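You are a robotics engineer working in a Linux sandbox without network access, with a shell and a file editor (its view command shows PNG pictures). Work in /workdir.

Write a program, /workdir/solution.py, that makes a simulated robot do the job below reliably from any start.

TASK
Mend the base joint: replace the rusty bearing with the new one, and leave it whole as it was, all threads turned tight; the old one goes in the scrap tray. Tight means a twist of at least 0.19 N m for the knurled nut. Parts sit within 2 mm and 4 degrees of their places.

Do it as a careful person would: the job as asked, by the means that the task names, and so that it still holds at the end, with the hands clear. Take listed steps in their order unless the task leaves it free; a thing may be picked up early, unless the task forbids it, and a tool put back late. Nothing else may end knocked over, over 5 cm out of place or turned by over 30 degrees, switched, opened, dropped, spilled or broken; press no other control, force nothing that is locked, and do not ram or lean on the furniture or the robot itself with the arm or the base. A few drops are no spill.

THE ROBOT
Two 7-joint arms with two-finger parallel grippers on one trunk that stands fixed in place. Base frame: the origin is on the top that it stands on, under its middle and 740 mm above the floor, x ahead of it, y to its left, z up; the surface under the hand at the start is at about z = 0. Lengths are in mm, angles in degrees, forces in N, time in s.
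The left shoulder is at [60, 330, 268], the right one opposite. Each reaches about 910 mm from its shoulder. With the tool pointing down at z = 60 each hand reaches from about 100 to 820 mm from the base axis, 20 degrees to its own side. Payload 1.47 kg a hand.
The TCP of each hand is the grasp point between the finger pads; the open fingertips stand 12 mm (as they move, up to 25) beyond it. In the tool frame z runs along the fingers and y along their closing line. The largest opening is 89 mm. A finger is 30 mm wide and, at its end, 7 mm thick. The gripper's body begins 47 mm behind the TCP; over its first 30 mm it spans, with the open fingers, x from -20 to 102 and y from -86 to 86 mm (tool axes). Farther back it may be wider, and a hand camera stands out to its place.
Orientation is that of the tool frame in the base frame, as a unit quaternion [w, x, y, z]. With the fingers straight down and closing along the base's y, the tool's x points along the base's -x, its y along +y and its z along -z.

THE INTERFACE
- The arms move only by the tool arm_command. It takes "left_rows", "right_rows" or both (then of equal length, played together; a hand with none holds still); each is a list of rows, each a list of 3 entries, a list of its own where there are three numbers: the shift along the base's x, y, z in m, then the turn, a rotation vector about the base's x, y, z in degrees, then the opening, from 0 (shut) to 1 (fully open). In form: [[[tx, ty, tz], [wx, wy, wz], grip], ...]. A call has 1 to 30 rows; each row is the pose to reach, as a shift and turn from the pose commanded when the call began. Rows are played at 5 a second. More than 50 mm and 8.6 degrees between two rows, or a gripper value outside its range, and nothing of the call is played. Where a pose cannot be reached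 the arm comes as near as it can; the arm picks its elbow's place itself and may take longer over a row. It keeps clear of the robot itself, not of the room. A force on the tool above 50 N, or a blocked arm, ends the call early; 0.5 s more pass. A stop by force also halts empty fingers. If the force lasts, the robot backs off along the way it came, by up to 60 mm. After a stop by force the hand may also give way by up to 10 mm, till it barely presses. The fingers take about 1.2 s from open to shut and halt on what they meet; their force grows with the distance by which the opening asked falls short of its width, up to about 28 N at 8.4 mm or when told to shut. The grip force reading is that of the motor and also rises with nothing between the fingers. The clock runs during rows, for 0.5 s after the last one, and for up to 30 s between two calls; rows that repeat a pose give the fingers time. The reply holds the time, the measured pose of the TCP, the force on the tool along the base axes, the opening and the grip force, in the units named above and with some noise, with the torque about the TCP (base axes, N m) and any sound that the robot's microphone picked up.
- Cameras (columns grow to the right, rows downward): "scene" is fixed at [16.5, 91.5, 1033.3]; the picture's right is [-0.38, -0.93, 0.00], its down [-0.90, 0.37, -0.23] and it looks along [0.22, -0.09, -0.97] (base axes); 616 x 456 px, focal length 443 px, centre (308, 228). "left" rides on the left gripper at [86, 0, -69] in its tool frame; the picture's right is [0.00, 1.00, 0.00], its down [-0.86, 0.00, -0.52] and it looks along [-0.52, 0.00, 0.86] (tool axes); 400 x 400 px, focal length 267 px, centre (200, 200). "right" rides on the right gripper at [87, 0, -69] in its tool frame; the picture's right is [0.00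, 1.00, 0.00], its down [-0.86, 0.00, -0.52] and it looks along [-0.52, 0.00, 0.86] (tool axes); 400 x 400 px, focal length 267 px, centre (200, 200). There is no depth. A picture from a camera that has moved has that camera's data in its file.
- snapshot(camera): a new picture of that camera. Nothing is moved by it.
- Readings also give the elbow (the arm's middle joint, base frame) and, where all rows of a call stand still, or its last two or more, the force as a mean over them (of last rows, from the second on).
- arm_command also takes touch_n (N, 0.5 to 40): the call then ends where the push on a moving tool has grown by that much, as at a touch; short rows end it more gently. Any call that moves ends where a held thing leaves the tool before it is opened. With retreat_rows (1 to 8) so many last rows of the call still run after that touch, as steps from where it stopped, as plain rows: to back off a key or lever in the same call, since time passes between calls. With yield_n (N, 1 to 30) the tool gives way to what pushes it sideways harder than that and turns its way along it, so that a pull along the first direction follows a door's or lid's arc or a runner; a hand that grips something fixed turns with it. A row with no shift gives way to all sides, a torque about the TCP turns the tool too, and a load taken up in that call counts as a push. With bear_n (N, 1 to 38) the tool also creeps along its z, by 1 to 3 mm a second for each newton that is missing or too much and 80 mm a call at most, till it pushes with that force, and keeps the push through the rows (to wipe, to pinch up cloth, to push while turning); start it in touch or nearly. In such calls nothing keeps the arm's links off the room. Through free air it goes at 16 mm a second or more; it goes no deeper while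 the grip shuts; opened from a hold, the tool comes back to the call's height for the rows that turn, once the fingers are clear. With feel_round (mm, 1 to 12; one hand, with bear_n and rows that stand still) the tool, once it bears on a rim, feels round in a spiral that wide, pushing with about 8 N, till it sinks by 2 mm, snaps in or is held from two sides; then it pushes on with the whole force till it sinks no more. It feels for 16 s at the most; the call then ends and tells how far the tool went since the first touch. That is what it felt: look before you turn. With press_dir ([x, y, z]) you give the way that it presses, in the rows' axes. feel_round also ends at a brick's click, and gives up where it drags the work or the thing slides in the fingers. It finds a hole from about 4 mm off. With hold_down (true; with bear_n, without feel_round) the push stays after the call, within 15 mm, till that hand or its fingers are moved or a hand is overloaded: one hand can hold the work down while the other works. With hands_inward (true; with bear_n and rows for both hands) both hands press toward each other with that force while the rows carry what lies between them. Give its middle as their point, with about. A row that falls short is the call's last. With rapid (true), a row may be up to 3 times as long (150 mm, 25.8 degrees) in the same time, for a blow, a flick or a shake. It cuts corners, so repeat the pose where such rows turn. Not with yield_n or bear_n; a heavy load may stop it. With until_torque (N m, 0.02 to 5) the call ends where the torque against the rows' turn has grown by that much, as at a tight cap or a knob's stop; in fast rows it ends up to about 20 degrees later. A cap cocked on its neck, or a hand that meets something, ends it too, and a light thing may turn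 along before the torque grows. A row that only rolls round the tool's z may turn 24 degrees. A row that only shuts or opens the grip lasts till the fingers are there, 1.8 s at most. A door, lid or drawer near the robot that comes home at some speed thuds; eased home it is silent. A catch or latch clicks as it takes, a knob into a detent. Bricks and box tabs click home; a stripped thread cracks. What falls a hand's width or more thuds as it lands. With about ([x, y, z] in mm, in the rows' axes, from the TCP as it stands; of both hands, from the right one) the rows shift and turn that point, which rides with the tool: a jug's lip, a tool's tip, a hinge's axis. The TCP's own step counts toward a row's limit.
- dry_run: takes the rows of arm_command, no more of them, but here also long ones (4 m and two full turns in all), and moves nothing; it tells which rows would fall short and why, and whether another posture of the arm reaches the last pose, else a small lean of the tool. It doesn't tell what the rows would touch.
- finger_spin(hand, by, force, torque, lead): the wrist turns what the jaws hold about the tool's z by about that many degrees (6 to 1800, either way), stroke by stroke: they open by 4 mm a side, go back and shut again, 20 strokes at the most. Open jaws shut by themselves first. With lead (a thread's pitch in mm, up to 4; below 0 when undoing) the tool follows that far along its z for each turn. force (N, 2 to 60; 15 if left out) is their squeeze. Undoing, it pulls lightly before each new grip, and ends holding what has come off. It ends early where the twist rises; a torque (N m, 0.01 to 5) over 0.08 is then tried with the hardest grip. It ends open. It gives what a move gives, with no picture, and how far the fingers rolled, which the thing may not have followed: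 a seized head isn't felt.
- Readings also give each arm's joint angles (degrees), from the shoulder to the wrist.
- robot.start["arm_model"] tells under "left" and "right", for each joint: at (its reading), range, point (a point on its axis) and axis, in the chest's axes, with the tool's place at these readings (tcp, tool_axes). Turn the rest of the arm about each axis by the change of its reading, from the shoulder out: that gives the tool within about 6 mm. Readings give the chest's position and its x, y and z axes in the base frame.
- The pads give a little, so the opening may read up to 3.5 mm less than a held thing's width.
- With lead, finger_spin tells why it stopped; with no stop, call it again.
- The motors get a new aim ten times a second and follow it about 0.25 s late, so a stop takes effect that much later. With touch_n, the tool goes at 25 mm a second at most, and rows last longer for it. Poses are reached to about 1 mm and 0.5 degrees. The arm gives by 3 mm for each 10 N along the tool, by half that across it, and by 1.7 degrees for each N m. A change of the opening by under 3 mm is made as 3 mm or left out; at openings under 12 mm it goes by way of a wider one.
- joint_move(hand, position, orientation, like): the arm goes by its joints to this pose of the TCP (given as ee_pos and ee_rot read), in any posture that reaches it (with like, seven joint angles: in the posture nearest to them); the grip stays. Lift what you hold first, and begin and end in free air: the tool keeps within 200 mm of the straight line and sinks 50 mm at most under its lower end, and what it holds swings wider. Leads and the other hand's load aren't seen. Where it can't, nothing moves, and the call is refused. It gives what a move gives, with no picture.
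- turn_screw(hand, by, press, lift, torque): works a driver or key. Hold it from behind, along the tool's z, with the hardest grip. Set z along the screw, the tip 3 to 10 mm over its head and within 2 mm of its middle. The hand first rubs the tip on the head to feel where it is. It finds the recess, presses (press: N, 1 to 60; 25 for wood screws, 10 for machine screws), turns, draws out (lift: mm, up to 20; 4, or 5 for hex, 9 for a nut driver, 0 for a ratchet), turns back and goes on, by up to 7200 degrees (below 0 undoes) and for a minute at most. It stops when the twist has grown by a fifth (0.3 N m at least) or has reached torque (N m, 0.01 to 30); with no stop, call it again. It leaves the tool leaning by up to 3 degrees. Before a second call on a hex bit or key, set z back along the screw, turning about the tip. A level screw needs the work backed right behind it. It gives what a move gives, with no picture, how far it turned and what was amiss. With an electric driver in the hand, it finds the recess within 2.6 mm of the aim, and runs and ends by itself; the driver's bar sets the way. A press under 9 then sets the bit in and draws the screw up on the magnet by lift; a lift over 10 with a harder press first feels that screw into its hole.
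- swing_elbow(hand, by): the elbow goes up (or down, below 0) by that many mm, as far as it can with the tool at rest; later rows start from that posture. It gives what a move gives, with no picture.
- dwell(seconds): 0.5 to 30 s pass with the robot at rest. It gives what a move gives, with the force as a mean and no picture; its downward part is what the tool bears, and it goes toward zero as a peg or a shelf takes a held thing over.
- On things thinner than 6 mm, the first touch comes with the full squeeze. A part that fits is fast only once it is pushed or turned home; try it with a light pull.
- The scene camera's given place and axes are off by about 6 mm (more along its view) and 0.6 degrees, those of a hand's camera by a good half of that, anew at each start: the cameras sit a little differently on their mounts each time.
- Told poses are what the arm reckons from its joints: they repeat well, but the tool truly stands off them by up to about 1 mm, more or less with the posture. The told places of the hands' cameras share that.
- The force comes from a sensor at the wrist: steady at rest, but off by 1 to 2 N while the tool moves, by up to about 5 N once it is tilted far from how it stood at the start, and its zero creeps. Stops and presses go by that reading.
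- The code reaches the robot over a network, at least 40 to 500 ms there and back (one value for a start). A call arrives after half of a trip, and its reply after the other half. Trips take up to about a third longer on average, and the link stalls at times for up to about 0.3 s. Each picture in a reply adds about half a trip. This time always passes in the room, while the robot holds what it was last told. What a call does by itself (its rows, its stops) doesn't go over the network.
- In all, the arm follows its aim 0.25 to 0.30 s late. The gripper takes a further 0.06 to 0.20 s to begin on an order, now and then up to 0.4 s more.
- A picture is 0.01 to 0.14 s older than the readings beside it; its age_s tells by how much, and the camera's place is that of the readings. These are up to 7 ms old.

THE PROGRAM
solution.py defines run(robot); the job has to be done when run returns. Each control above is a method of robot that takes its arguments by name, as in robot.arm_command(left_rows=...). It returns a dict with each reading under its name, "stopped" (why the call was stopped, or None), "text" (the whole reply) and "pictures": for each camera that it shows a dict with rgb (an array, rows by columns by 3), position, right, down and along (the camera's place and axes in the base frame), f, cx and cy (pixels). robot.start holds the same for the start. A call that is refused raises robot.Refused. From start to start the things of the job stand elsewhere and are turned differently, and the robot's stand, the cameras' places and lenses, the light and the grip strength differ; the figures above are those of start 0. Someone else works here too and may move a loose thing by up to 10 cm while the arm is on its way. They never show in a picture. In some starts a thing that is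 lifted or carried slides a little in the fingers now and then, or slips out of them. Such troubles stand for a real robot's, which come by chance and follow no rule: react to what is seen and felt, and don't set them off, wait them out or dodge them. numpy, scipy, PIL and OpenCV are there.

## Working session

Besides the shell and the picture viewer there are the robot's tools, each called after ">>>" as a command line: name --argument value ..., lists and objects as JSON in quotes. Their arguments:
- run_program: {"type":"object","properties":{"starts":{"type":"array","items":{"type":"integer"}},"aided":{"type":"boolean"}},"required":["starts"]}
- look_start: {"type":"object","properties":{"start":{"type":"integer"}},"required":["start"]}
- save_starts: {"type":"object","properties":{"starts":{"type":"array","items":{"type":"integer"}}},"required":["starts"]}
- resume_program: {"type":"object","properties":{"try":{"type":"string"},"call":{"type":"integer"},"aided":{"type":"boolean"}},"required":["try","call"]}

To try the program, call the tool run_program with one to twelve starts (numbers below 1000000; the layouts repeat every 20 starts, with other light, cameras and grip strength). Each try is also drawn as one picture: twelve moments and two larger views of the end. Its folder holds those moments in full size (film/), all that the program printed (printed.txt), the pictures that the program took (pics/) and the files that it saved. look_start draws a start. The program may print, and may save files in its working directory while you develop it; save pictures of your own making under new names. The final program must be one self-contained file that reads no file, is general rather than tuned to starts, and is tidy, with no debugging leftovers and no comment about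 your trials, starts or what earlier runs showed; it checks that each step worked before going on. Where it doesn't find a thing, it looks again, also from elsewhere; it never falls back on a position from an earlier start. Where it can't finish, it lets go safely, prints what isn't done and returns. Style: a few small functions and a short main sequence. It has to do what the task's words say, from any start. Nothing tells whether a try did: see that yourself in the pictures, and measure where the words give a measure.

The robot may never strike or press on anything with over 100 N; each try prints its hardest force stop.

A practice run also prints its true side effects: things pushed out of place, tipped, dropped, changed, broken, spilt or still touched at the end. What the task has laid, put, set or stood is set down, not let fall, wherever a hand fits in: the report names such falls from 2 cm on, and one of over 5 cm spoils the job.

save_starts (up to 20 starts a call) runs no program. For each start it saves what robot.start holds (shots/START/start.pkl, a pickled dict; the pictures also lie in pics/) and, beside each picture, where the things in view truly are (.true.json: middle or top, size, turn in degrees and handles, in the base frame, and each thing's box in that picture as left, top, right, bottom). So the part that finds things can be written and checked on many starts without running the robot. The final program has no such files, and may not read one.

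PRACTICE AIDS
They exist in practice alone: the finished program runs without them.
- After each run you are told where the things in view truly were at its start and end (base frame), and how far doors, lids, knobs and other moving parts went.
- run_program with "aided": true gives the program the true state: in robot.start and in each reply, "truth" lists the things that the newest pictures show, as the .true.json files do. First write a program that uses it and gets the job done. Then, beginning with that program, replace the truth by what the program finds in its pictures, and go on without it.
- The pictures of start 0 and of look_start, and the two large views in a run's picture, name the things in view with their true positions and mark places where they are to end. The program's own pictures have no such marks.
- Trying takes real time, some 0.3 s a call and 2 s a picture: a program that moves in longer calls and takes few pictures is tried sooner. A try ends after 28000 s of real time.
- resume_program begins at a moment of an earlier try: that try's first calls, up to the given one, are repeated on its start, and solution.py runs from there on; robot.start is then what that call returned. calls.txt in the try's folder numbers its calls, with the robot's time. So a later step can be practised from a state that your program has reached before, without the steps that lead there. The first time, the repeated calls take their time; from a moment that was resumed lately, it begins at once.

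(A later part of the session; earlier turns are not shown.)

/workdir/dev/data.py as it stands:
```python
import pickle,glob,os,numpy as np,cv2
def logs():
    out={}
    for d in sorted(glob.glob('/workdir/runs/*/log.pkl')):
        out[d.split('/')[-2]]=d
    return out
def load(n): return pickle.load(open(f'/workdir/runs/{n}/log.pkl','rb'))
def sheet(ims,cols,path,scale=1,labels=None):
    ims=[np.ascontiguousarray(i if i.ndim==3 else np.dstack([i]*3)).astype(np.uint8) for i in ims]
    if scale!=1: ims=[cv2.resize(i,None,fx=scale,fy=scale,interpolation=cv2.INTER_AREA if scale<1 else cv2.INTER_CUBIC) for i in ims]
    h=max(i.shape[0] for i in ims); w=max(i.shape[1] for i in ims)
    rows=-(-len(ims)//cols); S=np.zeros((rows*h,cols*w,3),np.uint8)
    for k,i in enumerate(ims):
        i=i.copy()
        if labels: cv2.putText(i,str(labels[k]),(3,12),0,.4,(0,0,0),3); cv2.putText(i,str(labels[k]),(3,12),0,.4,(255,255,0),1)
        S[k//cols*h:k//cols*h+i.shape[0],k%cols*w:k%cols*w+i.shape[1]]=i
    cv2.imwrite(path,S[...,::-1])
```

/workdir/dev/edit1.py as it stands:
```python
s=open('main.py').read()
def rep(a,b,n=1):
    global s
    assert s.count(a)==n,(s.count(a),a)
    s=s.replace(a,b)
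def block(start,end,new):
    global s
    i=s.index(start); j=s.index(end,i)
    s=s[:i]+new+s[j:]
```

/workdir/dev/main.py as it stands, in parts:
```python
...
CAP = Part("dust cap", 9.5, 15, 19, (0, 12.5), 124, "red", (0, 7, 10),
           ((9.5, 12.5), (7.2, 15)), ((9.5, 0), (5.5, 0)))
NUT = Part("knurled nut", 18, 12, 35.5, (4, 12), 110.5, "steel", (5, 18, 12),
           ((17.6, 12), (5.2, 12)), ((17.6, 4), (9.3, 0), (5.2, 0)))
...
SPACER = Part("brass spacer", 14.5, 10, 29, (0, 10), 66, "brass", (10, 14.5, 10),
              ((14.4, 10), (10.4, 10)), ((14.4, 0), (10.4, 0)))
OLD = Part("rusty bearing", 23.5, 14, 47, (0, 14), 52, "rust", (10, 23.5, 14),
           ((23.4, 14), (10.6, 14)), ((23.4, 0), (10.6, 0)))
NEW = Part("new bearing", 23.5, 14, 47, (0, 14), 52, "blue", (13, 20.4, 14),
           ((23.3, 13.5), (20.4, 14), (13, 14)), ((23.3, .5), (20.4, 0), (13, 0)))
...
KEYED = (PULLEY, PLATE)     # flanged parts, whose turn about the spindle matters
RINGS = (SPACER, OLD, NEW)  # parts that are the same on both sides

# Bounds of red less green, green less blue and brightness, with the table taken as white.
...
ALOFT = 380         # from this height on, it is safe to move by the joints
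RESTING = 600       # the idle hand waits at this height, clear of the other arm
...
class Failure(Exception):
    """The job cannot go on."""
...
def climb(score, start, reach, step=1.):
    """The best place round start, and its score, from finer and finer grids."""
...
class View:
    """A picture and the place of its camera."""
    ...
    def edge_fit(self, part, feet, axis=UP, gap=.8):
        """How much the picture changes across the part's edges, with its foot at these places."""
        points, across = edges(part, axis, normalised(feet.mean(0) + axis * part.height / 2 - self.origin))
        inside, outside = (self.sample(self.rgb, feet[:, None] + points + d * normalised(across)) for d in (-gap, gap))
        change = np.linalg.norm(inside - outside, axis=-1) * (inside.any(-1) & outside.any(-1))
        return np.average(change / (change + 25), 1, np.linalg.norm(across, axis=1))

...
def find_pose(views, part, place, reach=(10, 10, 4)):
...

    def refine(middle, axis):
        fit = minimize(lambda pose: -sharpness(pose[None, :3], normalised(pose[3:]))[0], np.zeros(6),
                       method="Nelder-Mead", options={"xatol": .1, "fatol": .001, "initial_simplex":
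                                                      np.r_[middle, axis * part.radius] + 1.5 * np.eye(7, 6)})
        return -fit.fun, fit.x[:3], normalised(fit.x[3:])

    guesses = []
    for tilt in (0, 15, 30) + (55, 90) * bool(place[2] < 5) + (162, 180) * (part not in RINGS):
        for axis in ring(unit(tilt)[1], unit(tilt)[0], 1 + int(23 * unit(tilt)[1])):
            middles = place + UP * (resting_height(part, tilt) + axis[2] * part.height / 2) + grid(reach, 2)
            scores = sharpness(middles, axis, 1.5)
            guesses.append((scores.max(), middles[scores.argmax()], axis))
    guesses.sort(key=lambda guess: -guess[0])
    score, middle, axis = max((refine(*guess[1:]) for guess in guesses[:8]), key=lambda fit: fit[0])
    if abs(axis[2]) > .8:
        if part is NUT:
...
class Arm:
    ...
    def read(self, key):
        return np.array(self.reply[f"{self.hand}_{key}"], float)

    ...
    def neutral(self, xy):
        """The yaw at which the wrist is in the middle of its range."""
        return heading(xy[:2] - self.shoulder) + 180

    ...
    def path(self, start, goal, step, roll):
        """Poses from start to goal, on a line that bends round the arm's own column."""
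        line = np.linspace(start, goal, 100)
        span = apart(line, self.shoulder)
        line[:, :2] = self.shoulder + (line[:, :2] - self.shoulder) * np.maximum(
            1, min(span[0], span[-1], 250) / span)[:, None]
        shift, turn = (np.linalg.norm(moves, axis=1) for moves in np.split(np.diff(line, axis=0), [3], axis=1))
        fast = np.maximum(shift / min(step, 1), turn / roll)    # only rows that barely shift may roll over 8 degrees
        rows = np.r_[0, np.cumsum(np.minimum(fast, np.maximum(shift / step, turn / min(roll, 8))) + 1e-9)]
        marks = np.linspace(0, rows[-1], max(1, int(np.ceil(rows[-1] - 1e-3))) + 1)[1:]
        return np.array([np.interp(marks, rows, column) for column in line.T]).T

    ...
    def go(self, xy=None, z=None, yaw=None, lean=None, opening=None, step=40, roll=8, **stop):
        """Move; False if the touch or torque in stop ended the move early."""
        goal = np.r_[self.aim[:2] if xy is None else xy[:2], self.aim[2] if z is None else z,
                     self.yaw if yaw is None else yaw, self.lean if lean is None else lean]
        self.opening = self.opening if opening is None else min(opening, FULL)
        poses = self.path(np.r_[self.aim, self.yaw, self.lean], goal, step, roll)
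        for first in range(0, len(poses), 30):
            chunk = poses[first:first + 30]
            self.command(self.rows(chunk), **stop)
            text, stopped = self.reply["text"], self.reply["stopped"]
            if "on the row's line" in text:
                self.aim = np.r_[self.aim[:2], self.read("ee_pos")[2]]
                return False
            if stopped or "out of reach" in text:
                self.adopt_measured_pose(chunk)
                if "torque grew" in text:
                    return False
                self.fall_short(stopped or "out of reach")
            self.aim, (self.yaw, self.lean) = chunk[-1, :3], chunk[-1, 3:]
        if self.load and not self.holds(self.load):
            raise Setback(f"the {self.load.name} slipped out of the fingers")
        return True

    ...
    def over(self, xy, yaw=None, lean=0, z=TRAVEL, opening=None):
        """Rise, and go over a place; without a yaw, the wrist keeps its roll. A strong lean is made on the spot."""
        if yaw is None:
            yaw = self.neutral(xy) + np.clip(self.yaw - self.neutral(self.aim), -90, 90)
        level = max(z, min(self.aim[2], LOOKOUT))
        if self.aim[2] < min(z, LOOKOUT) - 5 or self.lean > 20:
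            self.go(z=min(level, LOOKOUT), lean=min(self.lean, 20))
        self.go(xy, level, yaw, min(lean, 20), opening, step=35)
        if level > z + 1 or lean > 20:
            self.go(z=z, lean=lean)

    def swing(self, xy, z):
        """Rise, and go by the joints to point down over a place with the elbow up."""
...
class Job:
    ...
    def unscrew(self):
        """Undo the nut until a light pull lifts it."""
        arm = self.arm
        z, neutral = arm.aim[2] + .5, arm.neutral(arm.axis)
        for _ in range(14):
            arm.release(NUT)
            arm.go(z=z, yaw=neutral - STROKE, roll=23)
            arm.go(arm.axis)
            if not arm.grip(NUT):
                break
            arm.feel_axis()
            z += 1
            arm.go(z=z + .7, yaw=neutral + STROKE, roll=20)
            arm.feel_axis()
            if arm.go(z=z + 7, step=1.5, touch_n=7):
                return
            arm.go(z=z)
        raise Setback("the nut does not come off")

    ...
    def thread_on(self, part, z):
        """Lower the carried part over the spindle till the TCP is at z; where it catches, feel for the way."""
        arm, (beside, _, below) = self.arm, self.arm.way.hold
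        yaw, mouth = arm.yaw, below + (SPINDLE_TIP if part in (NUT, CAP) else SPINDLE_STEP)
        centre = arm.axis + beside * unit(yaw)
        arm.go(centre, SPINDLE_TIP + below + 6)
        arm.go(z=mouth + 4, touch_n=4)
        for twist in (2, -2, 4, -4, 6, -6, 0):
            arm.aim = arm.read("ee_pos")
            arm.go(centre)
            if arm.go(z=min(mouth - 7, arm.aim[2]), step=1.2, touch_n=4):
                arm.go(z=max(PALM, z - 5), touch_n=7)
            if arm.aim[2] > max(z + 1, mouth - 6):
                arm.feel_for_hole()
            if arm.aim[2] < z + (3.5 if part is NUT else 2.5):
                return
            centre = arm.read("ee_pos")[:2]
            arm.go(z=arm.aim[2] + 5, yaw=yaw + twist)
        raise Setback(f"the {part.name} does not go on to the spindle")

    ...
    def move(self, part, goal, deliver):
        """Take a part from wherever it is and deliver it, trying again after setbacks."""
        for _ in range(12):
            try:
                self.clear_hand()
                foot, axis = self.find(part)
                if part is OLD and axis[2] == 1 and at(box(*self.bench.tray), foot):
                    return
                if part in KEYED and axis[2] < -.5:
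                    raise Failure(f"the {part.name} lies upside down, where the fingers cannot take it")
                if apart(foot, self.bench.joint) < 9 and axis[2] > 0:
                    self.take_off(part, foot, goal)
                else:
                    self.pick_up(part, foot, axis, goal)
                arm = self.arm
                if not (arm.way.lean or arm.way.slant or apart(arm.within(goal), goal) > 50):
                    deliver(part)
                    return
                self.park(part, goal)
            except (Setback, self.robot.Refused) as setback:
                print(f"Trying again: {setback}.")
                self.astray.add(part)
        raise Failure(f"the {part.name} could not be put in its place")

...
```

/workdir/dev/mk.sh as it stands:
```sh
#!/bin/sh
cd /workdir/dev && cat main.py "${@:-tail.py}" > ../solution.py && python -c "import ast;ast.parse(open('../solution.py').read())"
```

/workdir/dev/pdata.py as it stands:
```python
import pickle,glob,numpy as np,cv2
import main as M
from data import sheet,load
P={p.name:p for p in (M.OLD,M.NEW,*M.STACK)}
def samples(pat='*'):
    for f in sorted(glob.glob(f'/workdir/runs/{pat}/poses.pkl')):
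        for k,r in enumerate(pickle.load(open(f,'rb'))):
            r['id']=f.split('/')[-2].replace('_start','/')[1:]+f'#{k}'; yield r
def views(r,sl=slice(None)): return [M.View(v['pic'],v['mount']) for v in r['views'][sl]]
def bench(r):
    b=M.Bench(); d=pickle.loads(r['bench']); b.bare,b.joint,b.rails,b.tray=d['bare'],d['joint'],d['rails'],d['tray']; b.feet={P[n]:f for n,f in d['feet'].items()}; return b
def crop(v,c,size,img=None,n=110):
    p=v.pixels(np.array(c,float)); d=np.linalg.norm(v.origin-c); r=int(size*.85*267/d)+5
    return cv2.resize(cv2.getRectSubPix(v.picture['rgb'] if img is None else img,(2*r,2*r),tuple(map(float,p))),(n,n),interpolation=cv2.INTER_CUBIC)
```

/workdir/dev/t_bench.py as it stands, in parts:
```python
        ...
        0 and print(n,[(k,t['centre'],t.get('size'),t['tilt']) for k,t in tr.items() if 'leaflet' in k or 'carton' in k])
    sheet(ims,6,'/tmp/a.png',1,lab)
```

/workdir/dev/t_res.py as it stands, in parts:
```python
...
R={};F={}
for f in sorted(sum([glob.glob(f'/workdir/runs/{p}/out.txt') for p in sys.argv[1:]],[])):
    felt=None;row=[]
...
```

```bash
cd /workdir/dev; cat > t_flip.py <<'E'
import sys,numpy as np,main as M
from data import *
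from pdata import crop
np.set_printoptions(precision=2,suppress=True)
L=load('032_start40'); R=L[-4:]
V=[M.View(r['pic'],r['mount']) for r in R]; print([r['tag'] for r in R],[r['pos'] for r in R])
c=np.array([187.,-73,10])
sheet([crop(v,c,80,n=300) for v in V],4,'/tmp/a.png')
for ax,z in ((M.UP,0),(-M.UP,19),(-M.UP,22)):
    f,s=M.climb(lambda f:np.mean([v.edge_fit(M.PULLEY,f,ax) for v in V],0),np.array([187.,-73,z]),(4,4,4))
    print(ax,f,s,[round(float(v.edge_fit(M.PULLEY,f[None],ax)[0]),2) for v in V])
E
python t_flip.py; cat t_poses.py | head -40; cat t_sets.py | head -30
```

```text
['look_round/inspect/examine:toothed pulley', 'look_round/inspect/examine:toothed pulley', 'look_round/inspect/examine:toothed pulley', 'look_round/inspect/examine:toothed pulley'] [array([190.1, -75.1, 220.5]), array([190. , -75.3, 220.4]), array([190.6, -75.4, 219.8]), array([190.6, -75.2, 219.9])]
[0. 0. 1.] [186.33 -74.22  -0.67] 0.6140082231623905 [0.63, 0.61, 0.61, 0.6]
[-0. -0. -1.] [186.33 -74.22  14.89] 0.612682222377884 [0.62, 0.61, 0.61, 0.6]
[-0. -0. -1.] [186.33 -74.22  16.67] 0.6066618343797625 [0.62, 0.6, 0.61, 0.6]


_r = run
def run(robot):
    import sys, pickle, traceback
    np.set_printoptions(precision=1, suppress=True, linewidth=200)
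    real = sys.stdout; sys.stdout = open("out.txt", "w", buffering=1); LOG = []
    job = Job(robot); rng = np.random.default_rng(int(robot.start["left_ee_pos"][0] * 10))
    TR = {}
    look0 = Arm.look
    def look(self):
        v = look0(self)
        for t in self.reply.get("truth") or []: TR[t["name"]] = t
        self.last = dict(hand=self.hand, pic=v.picture, truth=self.reply.get("truth"), mount=self.mount); v.rec = self.last
        return v
    Arm.look = look
    def record(part, axis, tag):
        arm = job.arm
        TR.pop(part.name, None)
        views = job.look_round(job.bench.feet[part][:2] + rng.normal(0, 40, 2), LOOKOUT, 4)
        t = TR.get(part.name)
        if t is None: print("lost", part.name); return None
        views += job.look_round(np.array(t["centre"][:2]) + rng.normal(0, 4, 2), 220, 3)
        t = TR[part.name]
        tilt = t["tilt"]; az = heading(axis)
        ax = UP * np.sign(90 - tilt) if tilt < 2 or tilt > 178 else np.r_[np.sin(np.radians(tilt)) * unit(az), np.cos(np.radians(tilt))]
        LOG.append(dict(part=part.name, tag=tag, views=[v.rec for v in views], truth=t, axis=ax, bench=pickle.dumps(dict(bare=job.bench.bare, joint=job.bench.joint, rails=job.bench.rails, tray=job.bench.tray, feet={p.name: f for p, f in job.bench.feet.items()}))))
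        print(f"#{len(LOG) - 1}", tag, part.name, t["centre"], "tilt", tilt, "az", round(az), "t", arm.reply["time"])
        foot = np.array(t["centre"]) - ax * part.height / 2
        job.bench.feet[part] = foot
        return foot, ax
    def put(part, place, turn=None):
        arm = job.arm
        if turn is not None: arm.way.turn = turn
        try: job.set_down(part, place)
        except Setback as e: print("   ", e)
        sl = arm.way.slant + arm.way.turn
        return np.r_[np.sin(np.radians(sl)) * unit(arm.yaw), np.cos(np.radians(sl))]
    def take(part, pose, force=None):
        job.find = lambda part: pose
from pdata import *
from main import *
from data import logs
import time,sys,io,contextlib
from multiprocessing import Pool
np.set_printoptions(precision=2,suppress=True)
def sets(lo='023'):
    for r in samples():
        c=np.array(r['truth']['centre'],float)
        yield dict(id=r['id'],part=r['part'],truth=r['truth'],views=r['views'][4:],z=0 if c[2]<30 else c[2]-7)
    for n in logs():
        if n<lo: continue
        L=load(n); i=0
        while i<len(L):
            if L[i]['tag'].startswith(('look_round/inspect','look_round/examine')) and i+3<len(L):
                name=L[i]['tag'].split(':')[1]; t=[t for l in L[i:i+4] for t in l['truth'] or [] if t['name']==name]
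                if t and apart(t[0]['centre'],L[i]['pos'])<130: yield dict(id=f"{n[1:3]}/{n[9:]}#{i}",part=name,truth=t[0],views=L[i:i+4],z=0 if t[0]['centre'][2]<30 else t[0]['centre'][2]-7)
                i+=4
            else: i+=1
def one(r):
    part=P[r['part']]; t=r['truth']; c=np.array(t['centre'],float)
    V=[v for v in views(r) if v.sees(c)]
    b=io.StringIO()
    with contextlib.redirect_stdout(b): p=find_pose(V,part,np.r_[c[:2]+(2,-2),r['z']])
    s=f"{r['id']:9s} {part.name[:6]} {t['tilt']:3d} z{c[2]:.0f} "
    if p is None: return s+"NONE "+b.getvalue().strip()
    tilt=np.degrees(np.arccos(p[1][2]))
    return s+f"-> {tilt:.0f} {'BAD' if abs(tilt-t['tilt'])>7 else ''} err {np.round(p[0]+p[1]*part.height/2-c,1)} "+b.getvalue().strip()
if __name__=='__main__':
    S=[r for r in sets() if eval(sys.argv[1],globals(),dict(r=r,tilt=r['truth']['tilt'],part=r['part']))]
```

View /tmp/a.png

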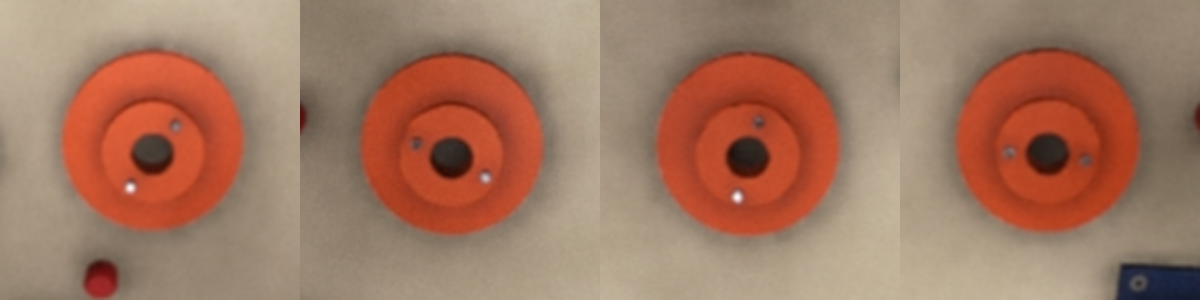

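```bash
cd /workdir/dev; cat > e.py <<'E'
exec(open('edit1.py').read())
rep('''(162, 180) * (part not in RINGS)''','''(162, 180) * (part in (NUT, CAP))''')
rep('''RINGS = (SPACER, OLD, NEW)  # parts that are the same on both sides
''','')
rep('''                if part in KEYED and axis[2] < -.5:
                    raise Failure(f"the {part.name} lies upside down, where the fingers cannot take it")
''','')
rep('''        shift, turn = (np.linalg.norm(moves, axis=1) for moves in np.split(np.diff(line, axis=0), [3], axis=1))
        fast = np.maximum(shift / min(step, 1), turn / roll)    # only rows that barely shift may roll over 8 degrees
        rows = np.r_[0, np.cumsum(np.minimum(fast, np.maximum(shift / step, turn / min(roll, 8))) + 1e-9)]
''','''        shift, turn = (np.linalg.norm(moves, axis=1) for moves in np.split(np.diff(line, axis=0), [3], axis=1))
        rows = np.r_[0, np.cumsum(np.maximum(shift / step, turn / roll) + 1e-9)]
''')
rep('''        poses = self.path(np.r_[self.aim, self.yaw, self.lean], goal, step, roll)
''','''        if np.linalg.norm(goal[:3] - self.aim) * roll > 1.2 * abs(goal[3] - self.yaw):
            roll = min(roll, 8)     # only rows that barely shift may roll farther
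        poses = self.path(np.r_[self.aim, self.yaw, self.lean], goal, step, roll)
''')
rep('''        arm.go(arm.axis)
        for stroke in range(14):''','''        arm.go(arm.axis, z)
        for stroke in range(14):''')
open('main.py','w').write(s)
E
python e.py; grep -n RINGS main.py; python t_sets.py "part in ('toothed pulley','turntable plate')" | cut -c1-100 | awk '{printf "%s | ", $0; if (NR%2==0) print ""}'; cd ..; grep -n "" runs/032_start58/calls.txt | sed -n '1,3p' | cut -c1-200;  awk '$0 ~ /33[0-9]\.|34[0-9]\.|35[0-9]\./' runs/032_start58/calls.txt | cut -c1-160 | head -14
```

```text
21/3#5    turnta  11 z17 -> 10  err [ 0.6 -0.1  0.2]  | 21/3#6    turnta   0 z8 -> 0  err [ 0.5  0.1 -0.4]  | 
21/3#7    toothe  13 z21 -> 13  err [ 1.   0.3 -2.5]  | 21/3#8    toothe   0 z12 -> 0  err [ 1.1  0.1 -3. ]  | 
21/5#7    toothe  13 z21 -> 13  err [ 0.8  2.7 -2.4]  | 21/5#8    toothe   0 z12 -> 0  err [ 0.5  2.5 -2.1]  | 
23/14#54  turnta  20 z112 NONE  | 23/14#109 turnta  20 z112 -> 20  err [ 0.2  0.2 -0. ]  | 
23/14#125 turnta   0 z103 -> 0  err [ 0.5 -0.3  0.1]  | 23/14#141 turnta   0 z103 -> 0  err [ 0.4  0.2 -0.3]  | 
23/14#153 turnta   0 z103 -> 0  err [0.9 0.  0.1]  | 23/7#42   toothe   0 z12 -> 0  err [-0.7  0.6 -2.9]  | 
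23/7#56   turnta   0 z8 -> 0  err [-0.8  1.2 -0.8]  | 25/6#45   turnta   0 z8 -> 0  err [-0.6 -1.4 -0.2]  | 
26/11#98  turnta 163 z14 NONE  | 26/11#110 turnta 163 z14 NONE  | 
26/11#122 turnta 163 z14 NONE  | 26/11#142 turnta 163 z14 NONE  | 
26/11#146 turnta 163 z14 NONE  | 26/11#154 turnta 163 z14 NONE  | 
26/11#222 turnta 163 z14 NONE  | 26/12#96  toothe 167 z16 NONE  | 
26/12#100 toothe 167 z16 NONE  | 26/12#104 toothe 167 z16 NONE  | 
26/12#112 toothe 167 z16 NONE  | 26/12#116 toothe 167 z16 NONE  | 
26/12#120 toothe 167 z16 NONE  | 26/12#128 toothe 167 z16 NONE  | 
26/12#132 toothe 167 z16 NONE  | 26/12#136 toothe 167 z16 NONE  | 
26/12#144 toothe 167 z16 NONE  | 26/13#163 turnta   0 z8 -> 0  err [-0.6  0.2 -0.4]  | 
26/15#38  turnta   0 z8 -> 0  err [ 0.3  0.5 -1. ]  | 26/16#41  toothe 180 z12 NONE  | 
26/16#53  toothe 180 z12 NONE  | 26/16#57  toothe 180 z12 NONE  | 
26/16#65  toothe 180 z12 NONE  | 26/16#69  toothe 180 z12 NONE  | 
26/16#73  toothe 180 z12 NONE  | 26/17#66  turnta   0 z103 -> 0  err [-0.9  1.6 -0.3]  | 
26/19#62  toothe 168 z20 NONE  | 26/19#66  toothe 168 z20 NONE  | 
26/19#70  toothe 168 z20 NONE  | 26/19#78  toothe 168 z20 NONE  | 
26/19#82  toothe 168 z20 NONE  | 26/19#86  toothe 168 z20 NONE  | 
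26/19#94  toothe 168 z20 NONE  | 26/19#98  toothe 168 z20 NONE  | 
26/19#102 toothe 168 z20 NONE  | 26/19#138 toothe 168 z20 NONE  | 
26/2#46   turnta   0 z103 -> 0  err [-1.1 -0.5 -0.5]  | 26/2#66   toothe   0 z12 -> 0  err [-1.1  0.3 -3.2]  | 
26/2#79   turnta   0 z103 -> 0  err [-0.3  0.3 -0.3]  | 26/8#103  toothe 157 z16 NONE  | 
26/8#107  toothe 157 z16 NONE  | 26/8#111  toothe 157 z16 NONE  | 
26/8#119  toothe 157 z16 NONE  | 26/8#123  toothe 157 z16 NONE  | 
26/8#127  toothe 157 z16 NONE  | 26/8#135  toothe 157 z16 NONE  | 
26/8#139  toothe 157 z16 NONE  | 26/8#143  toothe 157 z16 NONE  | 
26/8#151  toothe 157 z16 NONE  | 26/8#155  toothe 157 z16 NONE  | 
27/22#45  turnta   0 z8 -> 0  err [ 0.9  0.8 -0.8]  | 27/28#44  toothe   0 z12 -> 0  err [-1.  0. -1.]  | 
27/33#30  turnta  20 z111 -> 20  err [-0.7  0.5  0.6]  | 29/33#51  toothe   0 z88 -> 0  err [-0.5  0.9 -2.7]  | 
29/33#79  toothe   0 z12 -> 0  err [-0.2  0.5 -2.8]  | 29/36#52  toothe   0 z12 -> 0  err [ 0.6  0.4 -3.4]  | 
29/36#61  toothe   0 z12 -> 0  err [ 0.2  0.4 -3.3]  | 29/38#44  toothe   0 z12 -> 0  err [ 0.7  1.4 -2.5]  | 
30/1#30   turnta   0 z103 -> 0  err [0.  0.5 0.5]  | 31/42#55  turnta   0 z8 -> 0  err [-1.7  0.8 -0.8]  | 
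31/43#63  toothe   0 z12 -> 0  err [-1.3  0.5 -2.6]  | 31/48#31  toothe   0 z88 -> 0  err [-0.9  0.5 -2.6]  | 
31/51#48  turnta   0 z8 -> 0  err [ 0.3 -0.8 -0.3]  | 32/40#52  toothe   0 z12 -> 0  err [-0.7 -1.2 -3.1]  | 
32/43#31  toothe   0 z88 -> 0  err [-0.8  0.3 -2.9]  | 1:1 1.3 s arm_command
2:2 4.7 s joint_move
3:3 5.6 s arm_command
187 331.8 s arm_command
188 333.2 s arm_command
189 337.6 s arm_command
190 337.8 s dry_run
191 341.6 s arm_command
192 348.8 s arm_command
193 349.7 s arm_command
194 352.5 s arm_command
195 354.7 s joint_move
196 354.9 s dry_run
197 356.2 s arm_command
198 357.4 s arm_command
```

```bash
cd /workdir; grep -h "ODD" runs/03[12]_*/out.txt | sed 's/ -> .*pos/ pos/; s/d \[.*ODD//' | awk '{print}' | cut -c1-150 | head -50; grep -h "^set_down" runs/032_start58/out.txt | cut -c1-70; grep -c "swung.*untangle/untangle" runs/03[12]_*/out.txt | tr '\n' ' ' | sed 's/runs\///g; s/\/out.txt//g'
```

```text
   go 71 l look_round/search/find  pos [309.5  79.9 300.3]  [-50.  -71.3  51.7 123.   51.5 108.6  69.3] 
   go 68 l look_round/search/find  pos [360.2 189.3 299.9]  [-65.4 -71.   49.4 126.7  48.6 107.2  69.1] 
   go 52 l look_round/calibrate_arm/survey  pos [208.1  79.4 300.1]  [-34.8 -81.5  43.2 131.4  48.9 116.1  61. ] 
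   go 53 l over/look_round/calibrate_arm  pos [208.3  79.6 299.9]  [-34.8 -81.3  43.2 131.4  48.9 116.1  60.8] 
   go 54 l over/look_round/calibrate_arm  pos [208.8  79.8 174.7]  [-27.8 -93.4  58.5 148.2  64.1 109.   61.2] 
   go 55 l look_round/calibrate_arm/survey  pos [208.7  80.1 174.9]  [-27.8 -93.4  58.4 148.2  64.1 109.   61.3] 
   go 66 l look_round/search/find  pos [235.1  49.9 299.8]  [-33.6 -72.2  49.1 126.8  49.3 108.4 -11.8] 
   go 67 l look_round/search/find  pos [234.7  50.  300. ]  [-34.3 -72.8  49.  126.6  49.6 109.2  67.6] 
   go 69 l swing/untangle/untangle  pos [234.8  50.6 380.2]  [-37.4 -64.6  43.7 112.9  43.7 115.8  69.6] 
   go 451 l over/approach/pick_up  pos [390.5 439.6 185.4]  [ 76.3 -88.4 -61.7 137.6 -67.3 107.3  -4. ] 
   go 456 l pick_up 6 pos [390.8 438.6  90.3]  [ 71.9 -94.1 -76.5 144.8 -81.3 101.1  -4.7] 
   go 456 l pick_up  pos [390.4 439.5  90. ]  [ 71.7 -94.1 -76.5 144.9 -81.3 101.1  -4.9] 
   go 459 l pick_up 5 pos [390.6 439.3  34.7]  [ 69.9 -95.6 -86.6 146.5 -90.3  96.6  -5.7] 
   go 461 l grip/pick_up  pos [390.6 439.2  34.8]  [ 69.9 -95.6 -86.5 146.5 -90.3  96.6  -5.7] 
   go 463 l lift/pick_up 15 pos [390.2 438.6  54.7]  [ 70.4 -95.2 -82.8 146.2 -87.   98.3  -5.3] 
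   go 464 l over/fit  pos [390.3 438.9 185.3]  [ 76.4 -88.6 -61.6 137.7 -67.3 107.5  -3.8] 
   go 519 l over/approach/pick_up  pos [320.1 340.6 184.7]  [ 70.4 -80.1 -53.8 153.4 -52.9  96.3  66.3] 
   go 523 l pick_up 6 pos [320.4 340.3  85.5]  [ 67.1 -80.4 -73.2 162.  -71.   86.2  67. ] 
   go 524 l pick_up  pos [320.3 340.1  85.5]  [ 67.1 -80.4 -73.2 162.1 -71.1  86.2  67. ] 
   go 527 l pick_up 5 pos [320.2 340.5  30.4]  [ 68.2 -79.  -86.9 163.4 -83.7  80.6  68.5] 
   go 529 l grip/pick_up  pos [320.3 340.6  30.5]  [ 68.2 -79.1 -86.9 163.4 -83.8  80.6  68.5] 
   go 530 l lift/pick_up 15 pos [320.1 340.3  50.2]  [ 67.4 -79.9 -81.8 163.3 -79.2  82.9  67.9] 
   go 532 l over/fit  pos [320.  340.7 185. ]  [ 70.4 -79.9 -53.7 153.4 -52.8  96.2  66.2] 
   go 556 l over/approach/pick_up  pos [339.8 244.8 185.2]  [ 95.7 -78.6 -57.9 148.2 -56.6  96.2   7.1] 
   go 561 l pick_up 6 pos [339.3 243.7  81.3]  [ 93.7 -80.3 -76.9 156.2 -74.1  86.6   8.7] 
   go 562 l pick_up  pos [339.6 246.2  81.2]  [ 93.1 -80.4 -76.9 156.3 -74.1  86.6   8.3] 
   go 564 l pick_up 5 pos [339.3 245.7  25.1]  [ 94.3 -79.7 -89.3 157.4 -85.3  81.1   9.6] 
   go 566 l grip/pick_up  pos [339.7 246.2  25.1]  [ 94.3 -80.4 -89.3 157.3 -85.6  81.7   9.5] 
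   go 567 l lift/pick_up 15 pos [339.7 246.   45.3]  [ 93.6 -79.9 -84.7 157.2 -81.2  83.    9. ] 
   go 569 l over/fit  pos [339.2 245.4 184.9]  [ 95.4 -78.2 -57.8 148.3 -56.4  96.1   7.1] 
   go 64 l look_round/calibrate_arm/survey  pos [160.   29.8 300.7]  [-23.1 -77.6  46.5 128.1  50.5 113.5  63.9] 
   go 65 l over/look_round/calibrate_arm  pos [160.2  30.9 299.5]  [-23.  -77.7  46.5 128.4  50.5 113.4  63.8] 
   go 67 l over/look_round/calibrate_arm  pos [160.2  31.5 174.8]  [-16.9 -88.5  61.  144.5  64.9 105.2  63.4] 
   go 68 l look_round/calibrate_arm/survey  pos [160.2  31.4 175.1]  [-16.9 -88.5  61.  144.5  64.9 105.2  63.4] 
   go 83 l look_round/search/find  pos [159.2  14.8 300.1]  [-23.1 -76.2  48.3 126.1  51.6 112.5 -14.7] 
   go 85 l look_round/search/find  pos [159.4  14.8 300.1]  [-29.8 -83.   46.1 125.1  55.2 119.6  60.6] 
   go 88 l swing/untangle/untangle  pos [160.2  14.9 380.8]  [-33.4 -72.9  41.  111.3  49.3 124.4  61.9] 
   go 72 l look_round/search/find  pos [310.2  80.5 299.7]  [-50.  -71.2  51.8 123.2  51.5 108.3  69. ] 
   go 398 l look_round/search/find  pos [270.9  74.8 300. ]  [-40.5 -71.5  49.3 126.8  48.8 107.7  68.3] 
   go 49 l look_round/calibrate_arm/survey  pos [209.1  79.9 300.2]  [-34.8 -81.3  43.2 131.4  48.8 116.   61.1] 
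   go 50 l over/look_round/calibrate_arm  pos [209.   79.9 300.1]  [-34.8 -81.2  43.2 131.4  48.8 116.   60.9] 
   go 51 l over/look_round/calibrate_arm  pos [208.6  79.8 175.5]  [-27.9 -93.5  58.3 148.1  64.  109.1  61.3] 
   go 52 l look_round/calibrate_arm/survey  pos [208.9  80.1 175.2]  [-27.8 -93.6  58.3 148.2  64.  109.1  61.3] 
   go 63 l look_round/search/find  pos [235.2  50.3 299.5]  [-33.5 -72.2  48.9 127.1  49.3 108.3 -11.8] 
   go 64 l look_round/search/find  pos [235.3  50.  300.2]  [-34.3 -72.6  49.  126.5  49.4 109.1  67.6] 
   go 66 l swing/untangle/untangle  pos [234.9  50.4 380.8]  [-37.4 -64.5  43.7 112.8  43.7 115.8  69.4] 
   go 64 l look_round/calibrate_arm/survey  pos [160.   30.5 299.7]  [-22.9 -78.2  46.3 128.5  50.6 113.3  63.9] 
   go 66 l over/look_round/calibrate_arm  pos [159.8  30.5 299.7]  [-22.8 -78.   46.3 128.5  50.6 113.3  63.7] 
   go 67 l over/look_round/calibrate_arm  pos [160.   30.7 175.3]  [-16.9 -88.7  61.  144.4  64.9 105.2  63.3] 
   go 68 l look_round/calibrate_arm/survey  pos [160.1  30.8 175.3]  [-16.8 -88.7  61.  144.5  65.  105.2  63.3] 
set_down ['dust cap', array([210, -85,   0])] t=112.6
set_down ['knurled nut', array([290, -85,   0])] t=250.8
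set_down ['turntable plate', array([295, 450,   0])] t=276.1
set_down ['toothed pulley', array([215, 540,   0])] t=306.7
set_down ['brass spacer', array([320, 560,   0])] t=337.6
set_down ['brass spacer', array([320, 560,   0])] t=354.7
set_down ['brass spacer', array([320, 560,   0])] t=382.3
set_down ['rusty bearing', array([ 268.6, -214. ,    4. ])] t=418.7
set_down ['new bearing', array([275, 645,   0])] t=453.9
031_start40:1 031_start41:1 031_start42:1 031_start43:2 031_start44:1 031_start45:0 031_start46:1 031_start47:3 031_start48:1 031_start50:2 031_start51:3 031_start52:2 032_start40:2 032_start43:1 032_start44:1 032_start50:3 032_start52:3 032_start53:1 032_start54:3 032_start55:1 032_start56:2 032_start57:1 032_start58:3 032_start59:1 
```

```bash
cd /workdir/dev; head -30 t_elbow.py | cut -c1-200; grep -l swing_elbow *.py; grep -l "ODD.*\[ *[679][0-9]\.[0-9] *-[789]" ../runs/03[12]_*/out.txt; cat x_feel.py | head -30
```

```text
def run(robot):
    np.set_printoptions(precision=0, suppress=True, linewidth=200)
    job = Job(robot); L, R = job.arms
    def show(arm, tag): print(tag, arm.hand[0], f"{arm.reply['time']:.0f}", arm.read("joint angles"), "elbow", arm.read("elbow"), "err", np.round((arm.read("ee_pos") - arm.aim) * 10), arm.reply["stopp
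    def swing(arm):
        arm.reply = robot.swing_elbow(hand=arm.hand, by=300); show(arm, " swung"); print("   ", arm.reply["text"].split("\n")[0][:150])
    for arm, other in ((L, R), (R, L)):
        other.over(other.shoulder + (230, 0), 180, z=RESTING); show(other, "rest")
        for xy in ((360, 30), (230, 150 * np.sign(arm.shoulder[1])), (400, -50 * np.sign(arm.shoulder[1]))):
            xy = np.array(xy, float); n = arm.neutral(xy)
            arm.over(xy, n, z=200); show(arm, "at")
            for k in range(4):
                arm.go(yaw=n - 120, roll=23); arm.go(yaw=n + 120, roll=20)
            show(arm, " rolled")
            arm.go(yaw=n, roll=20); show(arm, " mid")
            try: swing(arm)
            except robot.Refused as e: print("refused", e)
            arm.go(z=190); show(arm, " moved")
            arm.go(yaw=n + 120, roll=20); show(arm, " +120")
t_elbow.py
../runs/031_start46/out.txt

def _feel(self, part, z):
    arm = self.arm; rng = np.random.default_rng(int(arm.reply["time"] * 10))
    hold = arm.way.hold[2]; catch = (SPINDLE_TIP if part in (NUT, CAP) else SPINDLE_STEP) + hold
    sizes = (2.5, 1.5, 1.5, 0) if part not in (CAP, PLATE) else (1.5,)
    for k, size in enumerate(sizes):
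        off = size * unit(rng.uniform(0, 360))
        arm.go(arm.axis + off, SPINDLE_TIP + hold + 6)
        arm.go(z=catch + 2, step=10)
        t = arm.reply["time"]
        arm.command([[[0, 0, 0], [0, 0, 0], 0]] * 5, bear_n=10, feel_round=4)
        p = arm.read("ee_pos"); txt = [l for l in arm.reply["text"].split("\n") if not l.startswith(("left", "right", "time", "chest"))]
        print("FEEL", part.name, off, "-> d", p[:2] - arm.axis, "z", round(p[2] - z, 1), "F", arm.read("ft_force"), "tw", arm.twist(), f"{arm.reply['time'] - t:.0f}s", txt)
        arm.aim = p
        if k < len(sizes) - 1:
            arm.go(z=SPINDLE_TIP + hold + 6, step=10); v = arm.look()
    if arm.aim[2] > z + 3.5: _thread(self, part, z)
_thread = Job.thread_on; Job.thread_on = _feel
```

```bash
cd /workdir/dev; cat > t_elbow2.py <<'E'

def run(robot):
    np.set_printoptions(precision=0, suppress=True, linewidth=200)
    job = Job(robot); L, R = job.arms
    def show(arm, tag): print(tag, f"{arm.reply['time']:.0f}", arm.read("joint angles"), "elb", arm.read("elbow"), "err", np.round((arm.read("ee_pos") - arm.aim) * 10), arm.reply["stopped"] or "")
    R.swing(R.shoulder + (230, 0), RESTING)
    a = np.array([210., 80])
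    for b, roll in (((320., 560), -90), ((340., 245), -60), ((340., 245), 105)):
        b = np.array(b)
        L.swing(a, ALOFT); L.over(a, L.neutral(a) + 59); show(L, "a")
        L.over(b, L.neutral(b) + roll); show(L, "b")
        try:
            L.reply = robot.swing_elbow(hand="left", by=300); show(L, " swung"); print("   ", [l[:120] for l in L.reply["text"].split("\n") if not l.startswith(("left", "right", "time", "chest"))])
        except robot.Refused as e: print("refused", e)
        L.go(z=70, touch_n=4); show(L, " down")
        L.over(a, L.neutral(a) + 59); show(L, " back")
E
./mk.sh t_elbow2.py
```

```text
(no output)
```

>>> run_program --starts '[58]' --aided true

```text
start 58: the program ran to its end; ended at 65 s after 29 calls; force stops 0; side effects: none; picture: runs/033_start58/film.png
truly, at the start (base frame, mm): new bearing middle [212.0, 261.0, 7.0], turned 23.0 degrees; turntable plate middle [210.0, 80.0, 103.0], turned -90.0 degrees; knurled nut middle [210.0, 80.0, 117.0], turned -90.0 degrees; dust cap middle [210.0, 80.0, 132.0], turned -90.0 degrees; joint scrap top [270.0, -214.0, 4.0], turned -81.0 degrees; base joint leaflet middle [456.0, 144.0, 133.0], turned -80.0 degrees; scrap tray middle [270.0, -214.0, 11.0], turned -81.0 degrees
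truly, at the end (base frame, mm): new bearing middle [212.0, 261.0, 7.0], turned 23.0 degrees; toothed pulley middle [210.0, 80.0, 88.0], turned -90.0 degrees; turntable plate middle [210.0, 80.0, 103.0], turned -90.0 degrees; knurled nut middle [210.0, 80.0, 117.0], turned -90.0 degrees; dust cap middle [210.0, 80.0, 132.0], turned -90.0 degrees; joint scrap top [270.0, -214.0, 4.0], turned -81.0 degrees; base joint leaflet middle [460.0, 144.0, 133.0], turned -80.0 degrees; scrap tray middle [270.0, -214.0, 11.0], turned -81.0 degrees
a 12 [ 21. -41.  35. 153.  24.  64.  38.] elb [-98. 358. 519.] err [-2.  7.  0.] 
b 16 [  1. -27. -40. 144. -20.  59. -73.] elb [-38. 366. 547.] err [-6.  8.  6.] 
 swung 17 [ -8. -24. -31. 145. -15.  58. -77.] elb [-24. 345. 553.] err [-7.  3.  4.] 
    []
 down 22 [ -5.  -7. -38. 153.  -9.  33. -83.] elb [ 61. 362. 564.] err [-7.  4.  5.] 
 back 27 [ 13. -45.  42. 153.  31.  67.  32.] elb [-124.  337.  502.] err [-12.   5.   6.] 
a 34 [ 14. -44.  41. 153.  30.  67.  33.] elb [-119.  338.  506.] err [ 3. -1. -6.] 
b 37 [ 15. -33.   2. 154.   1.  59. -61.] elb [-52. 359. 542.] err [5. 1. 0.] 
 swung 38 [ 15. -33.   2. 154.   1.  59. -61.] elb [-53. 359. 542.] err [ 1. -1. -2.] 
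    []
 down 42 [ 15. -24.   2. 161.   1.  43. -61.] elb [-10. 347. 557.] err [ 6. -4.  0.] stopped in row 3 (left hand): the force on the tool changed by as much as was asked; the commanded pose now lies on the row's line, as far along as the tool got
 back 45 [ 16. -43.  39. 153.  28.  66.  34.] elb [-114.  345.  509.] err [-2.  0. -5.] 
a 52 [ 16. -43.  39. 153.  28.  66.  34.] elb [-112.  345.  510.] err [-7.  0.  2.] 
b 55 [-22. -41.  36. 153.  25.  64.  83.] elb [-76. 240. 517.] err [-1.  3.  3.] 
 swung 57 [ 12. -33.   5. 154.   3.  59. 102.] elb [-56. 349. 542.] err [0. 2. 7.] 
    []
 down 61 [ 11. -23.   6. 162.   4.  41. 102.] elb [ -8. 337. 558.] err [-2. -4.  0.] stopped in row 3 (left hand): the force on the tool changed by as much as was asked; the commanded pose now lies on the row's line, as far along as the tool got
 back 65 [ 46. -34.  12. 154.   8.  60.  52.] elb [-33. 411. 539.] err [-2. -2. -1.]
```

```bash
cd /workdir/dev; cat > e.py <<'E'
exec(open('edit1.py').read())
rep('''        if level > z + 1 or lean > 20:
            self.go(z=z, lean=lean)
''','''        if lean <= 20 and abs(self.read("joint angles")[2]) > 55:  # the elbow has drifted to one side
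            with suppress(self.robot.Refused):
                self.reply = self.robot.swing_elbow(hand=self.hand, by=300)
        if level > z + 1 or lean > 20:
            self.go(z=z, lean=lean)
''')
rep('''step=1.2, touch_n=4):''','''step=1, touch_n=8):''')
open('main.py','w').write(s)
E
python e.py; ./mk.sh
```

```text
(no output)
```

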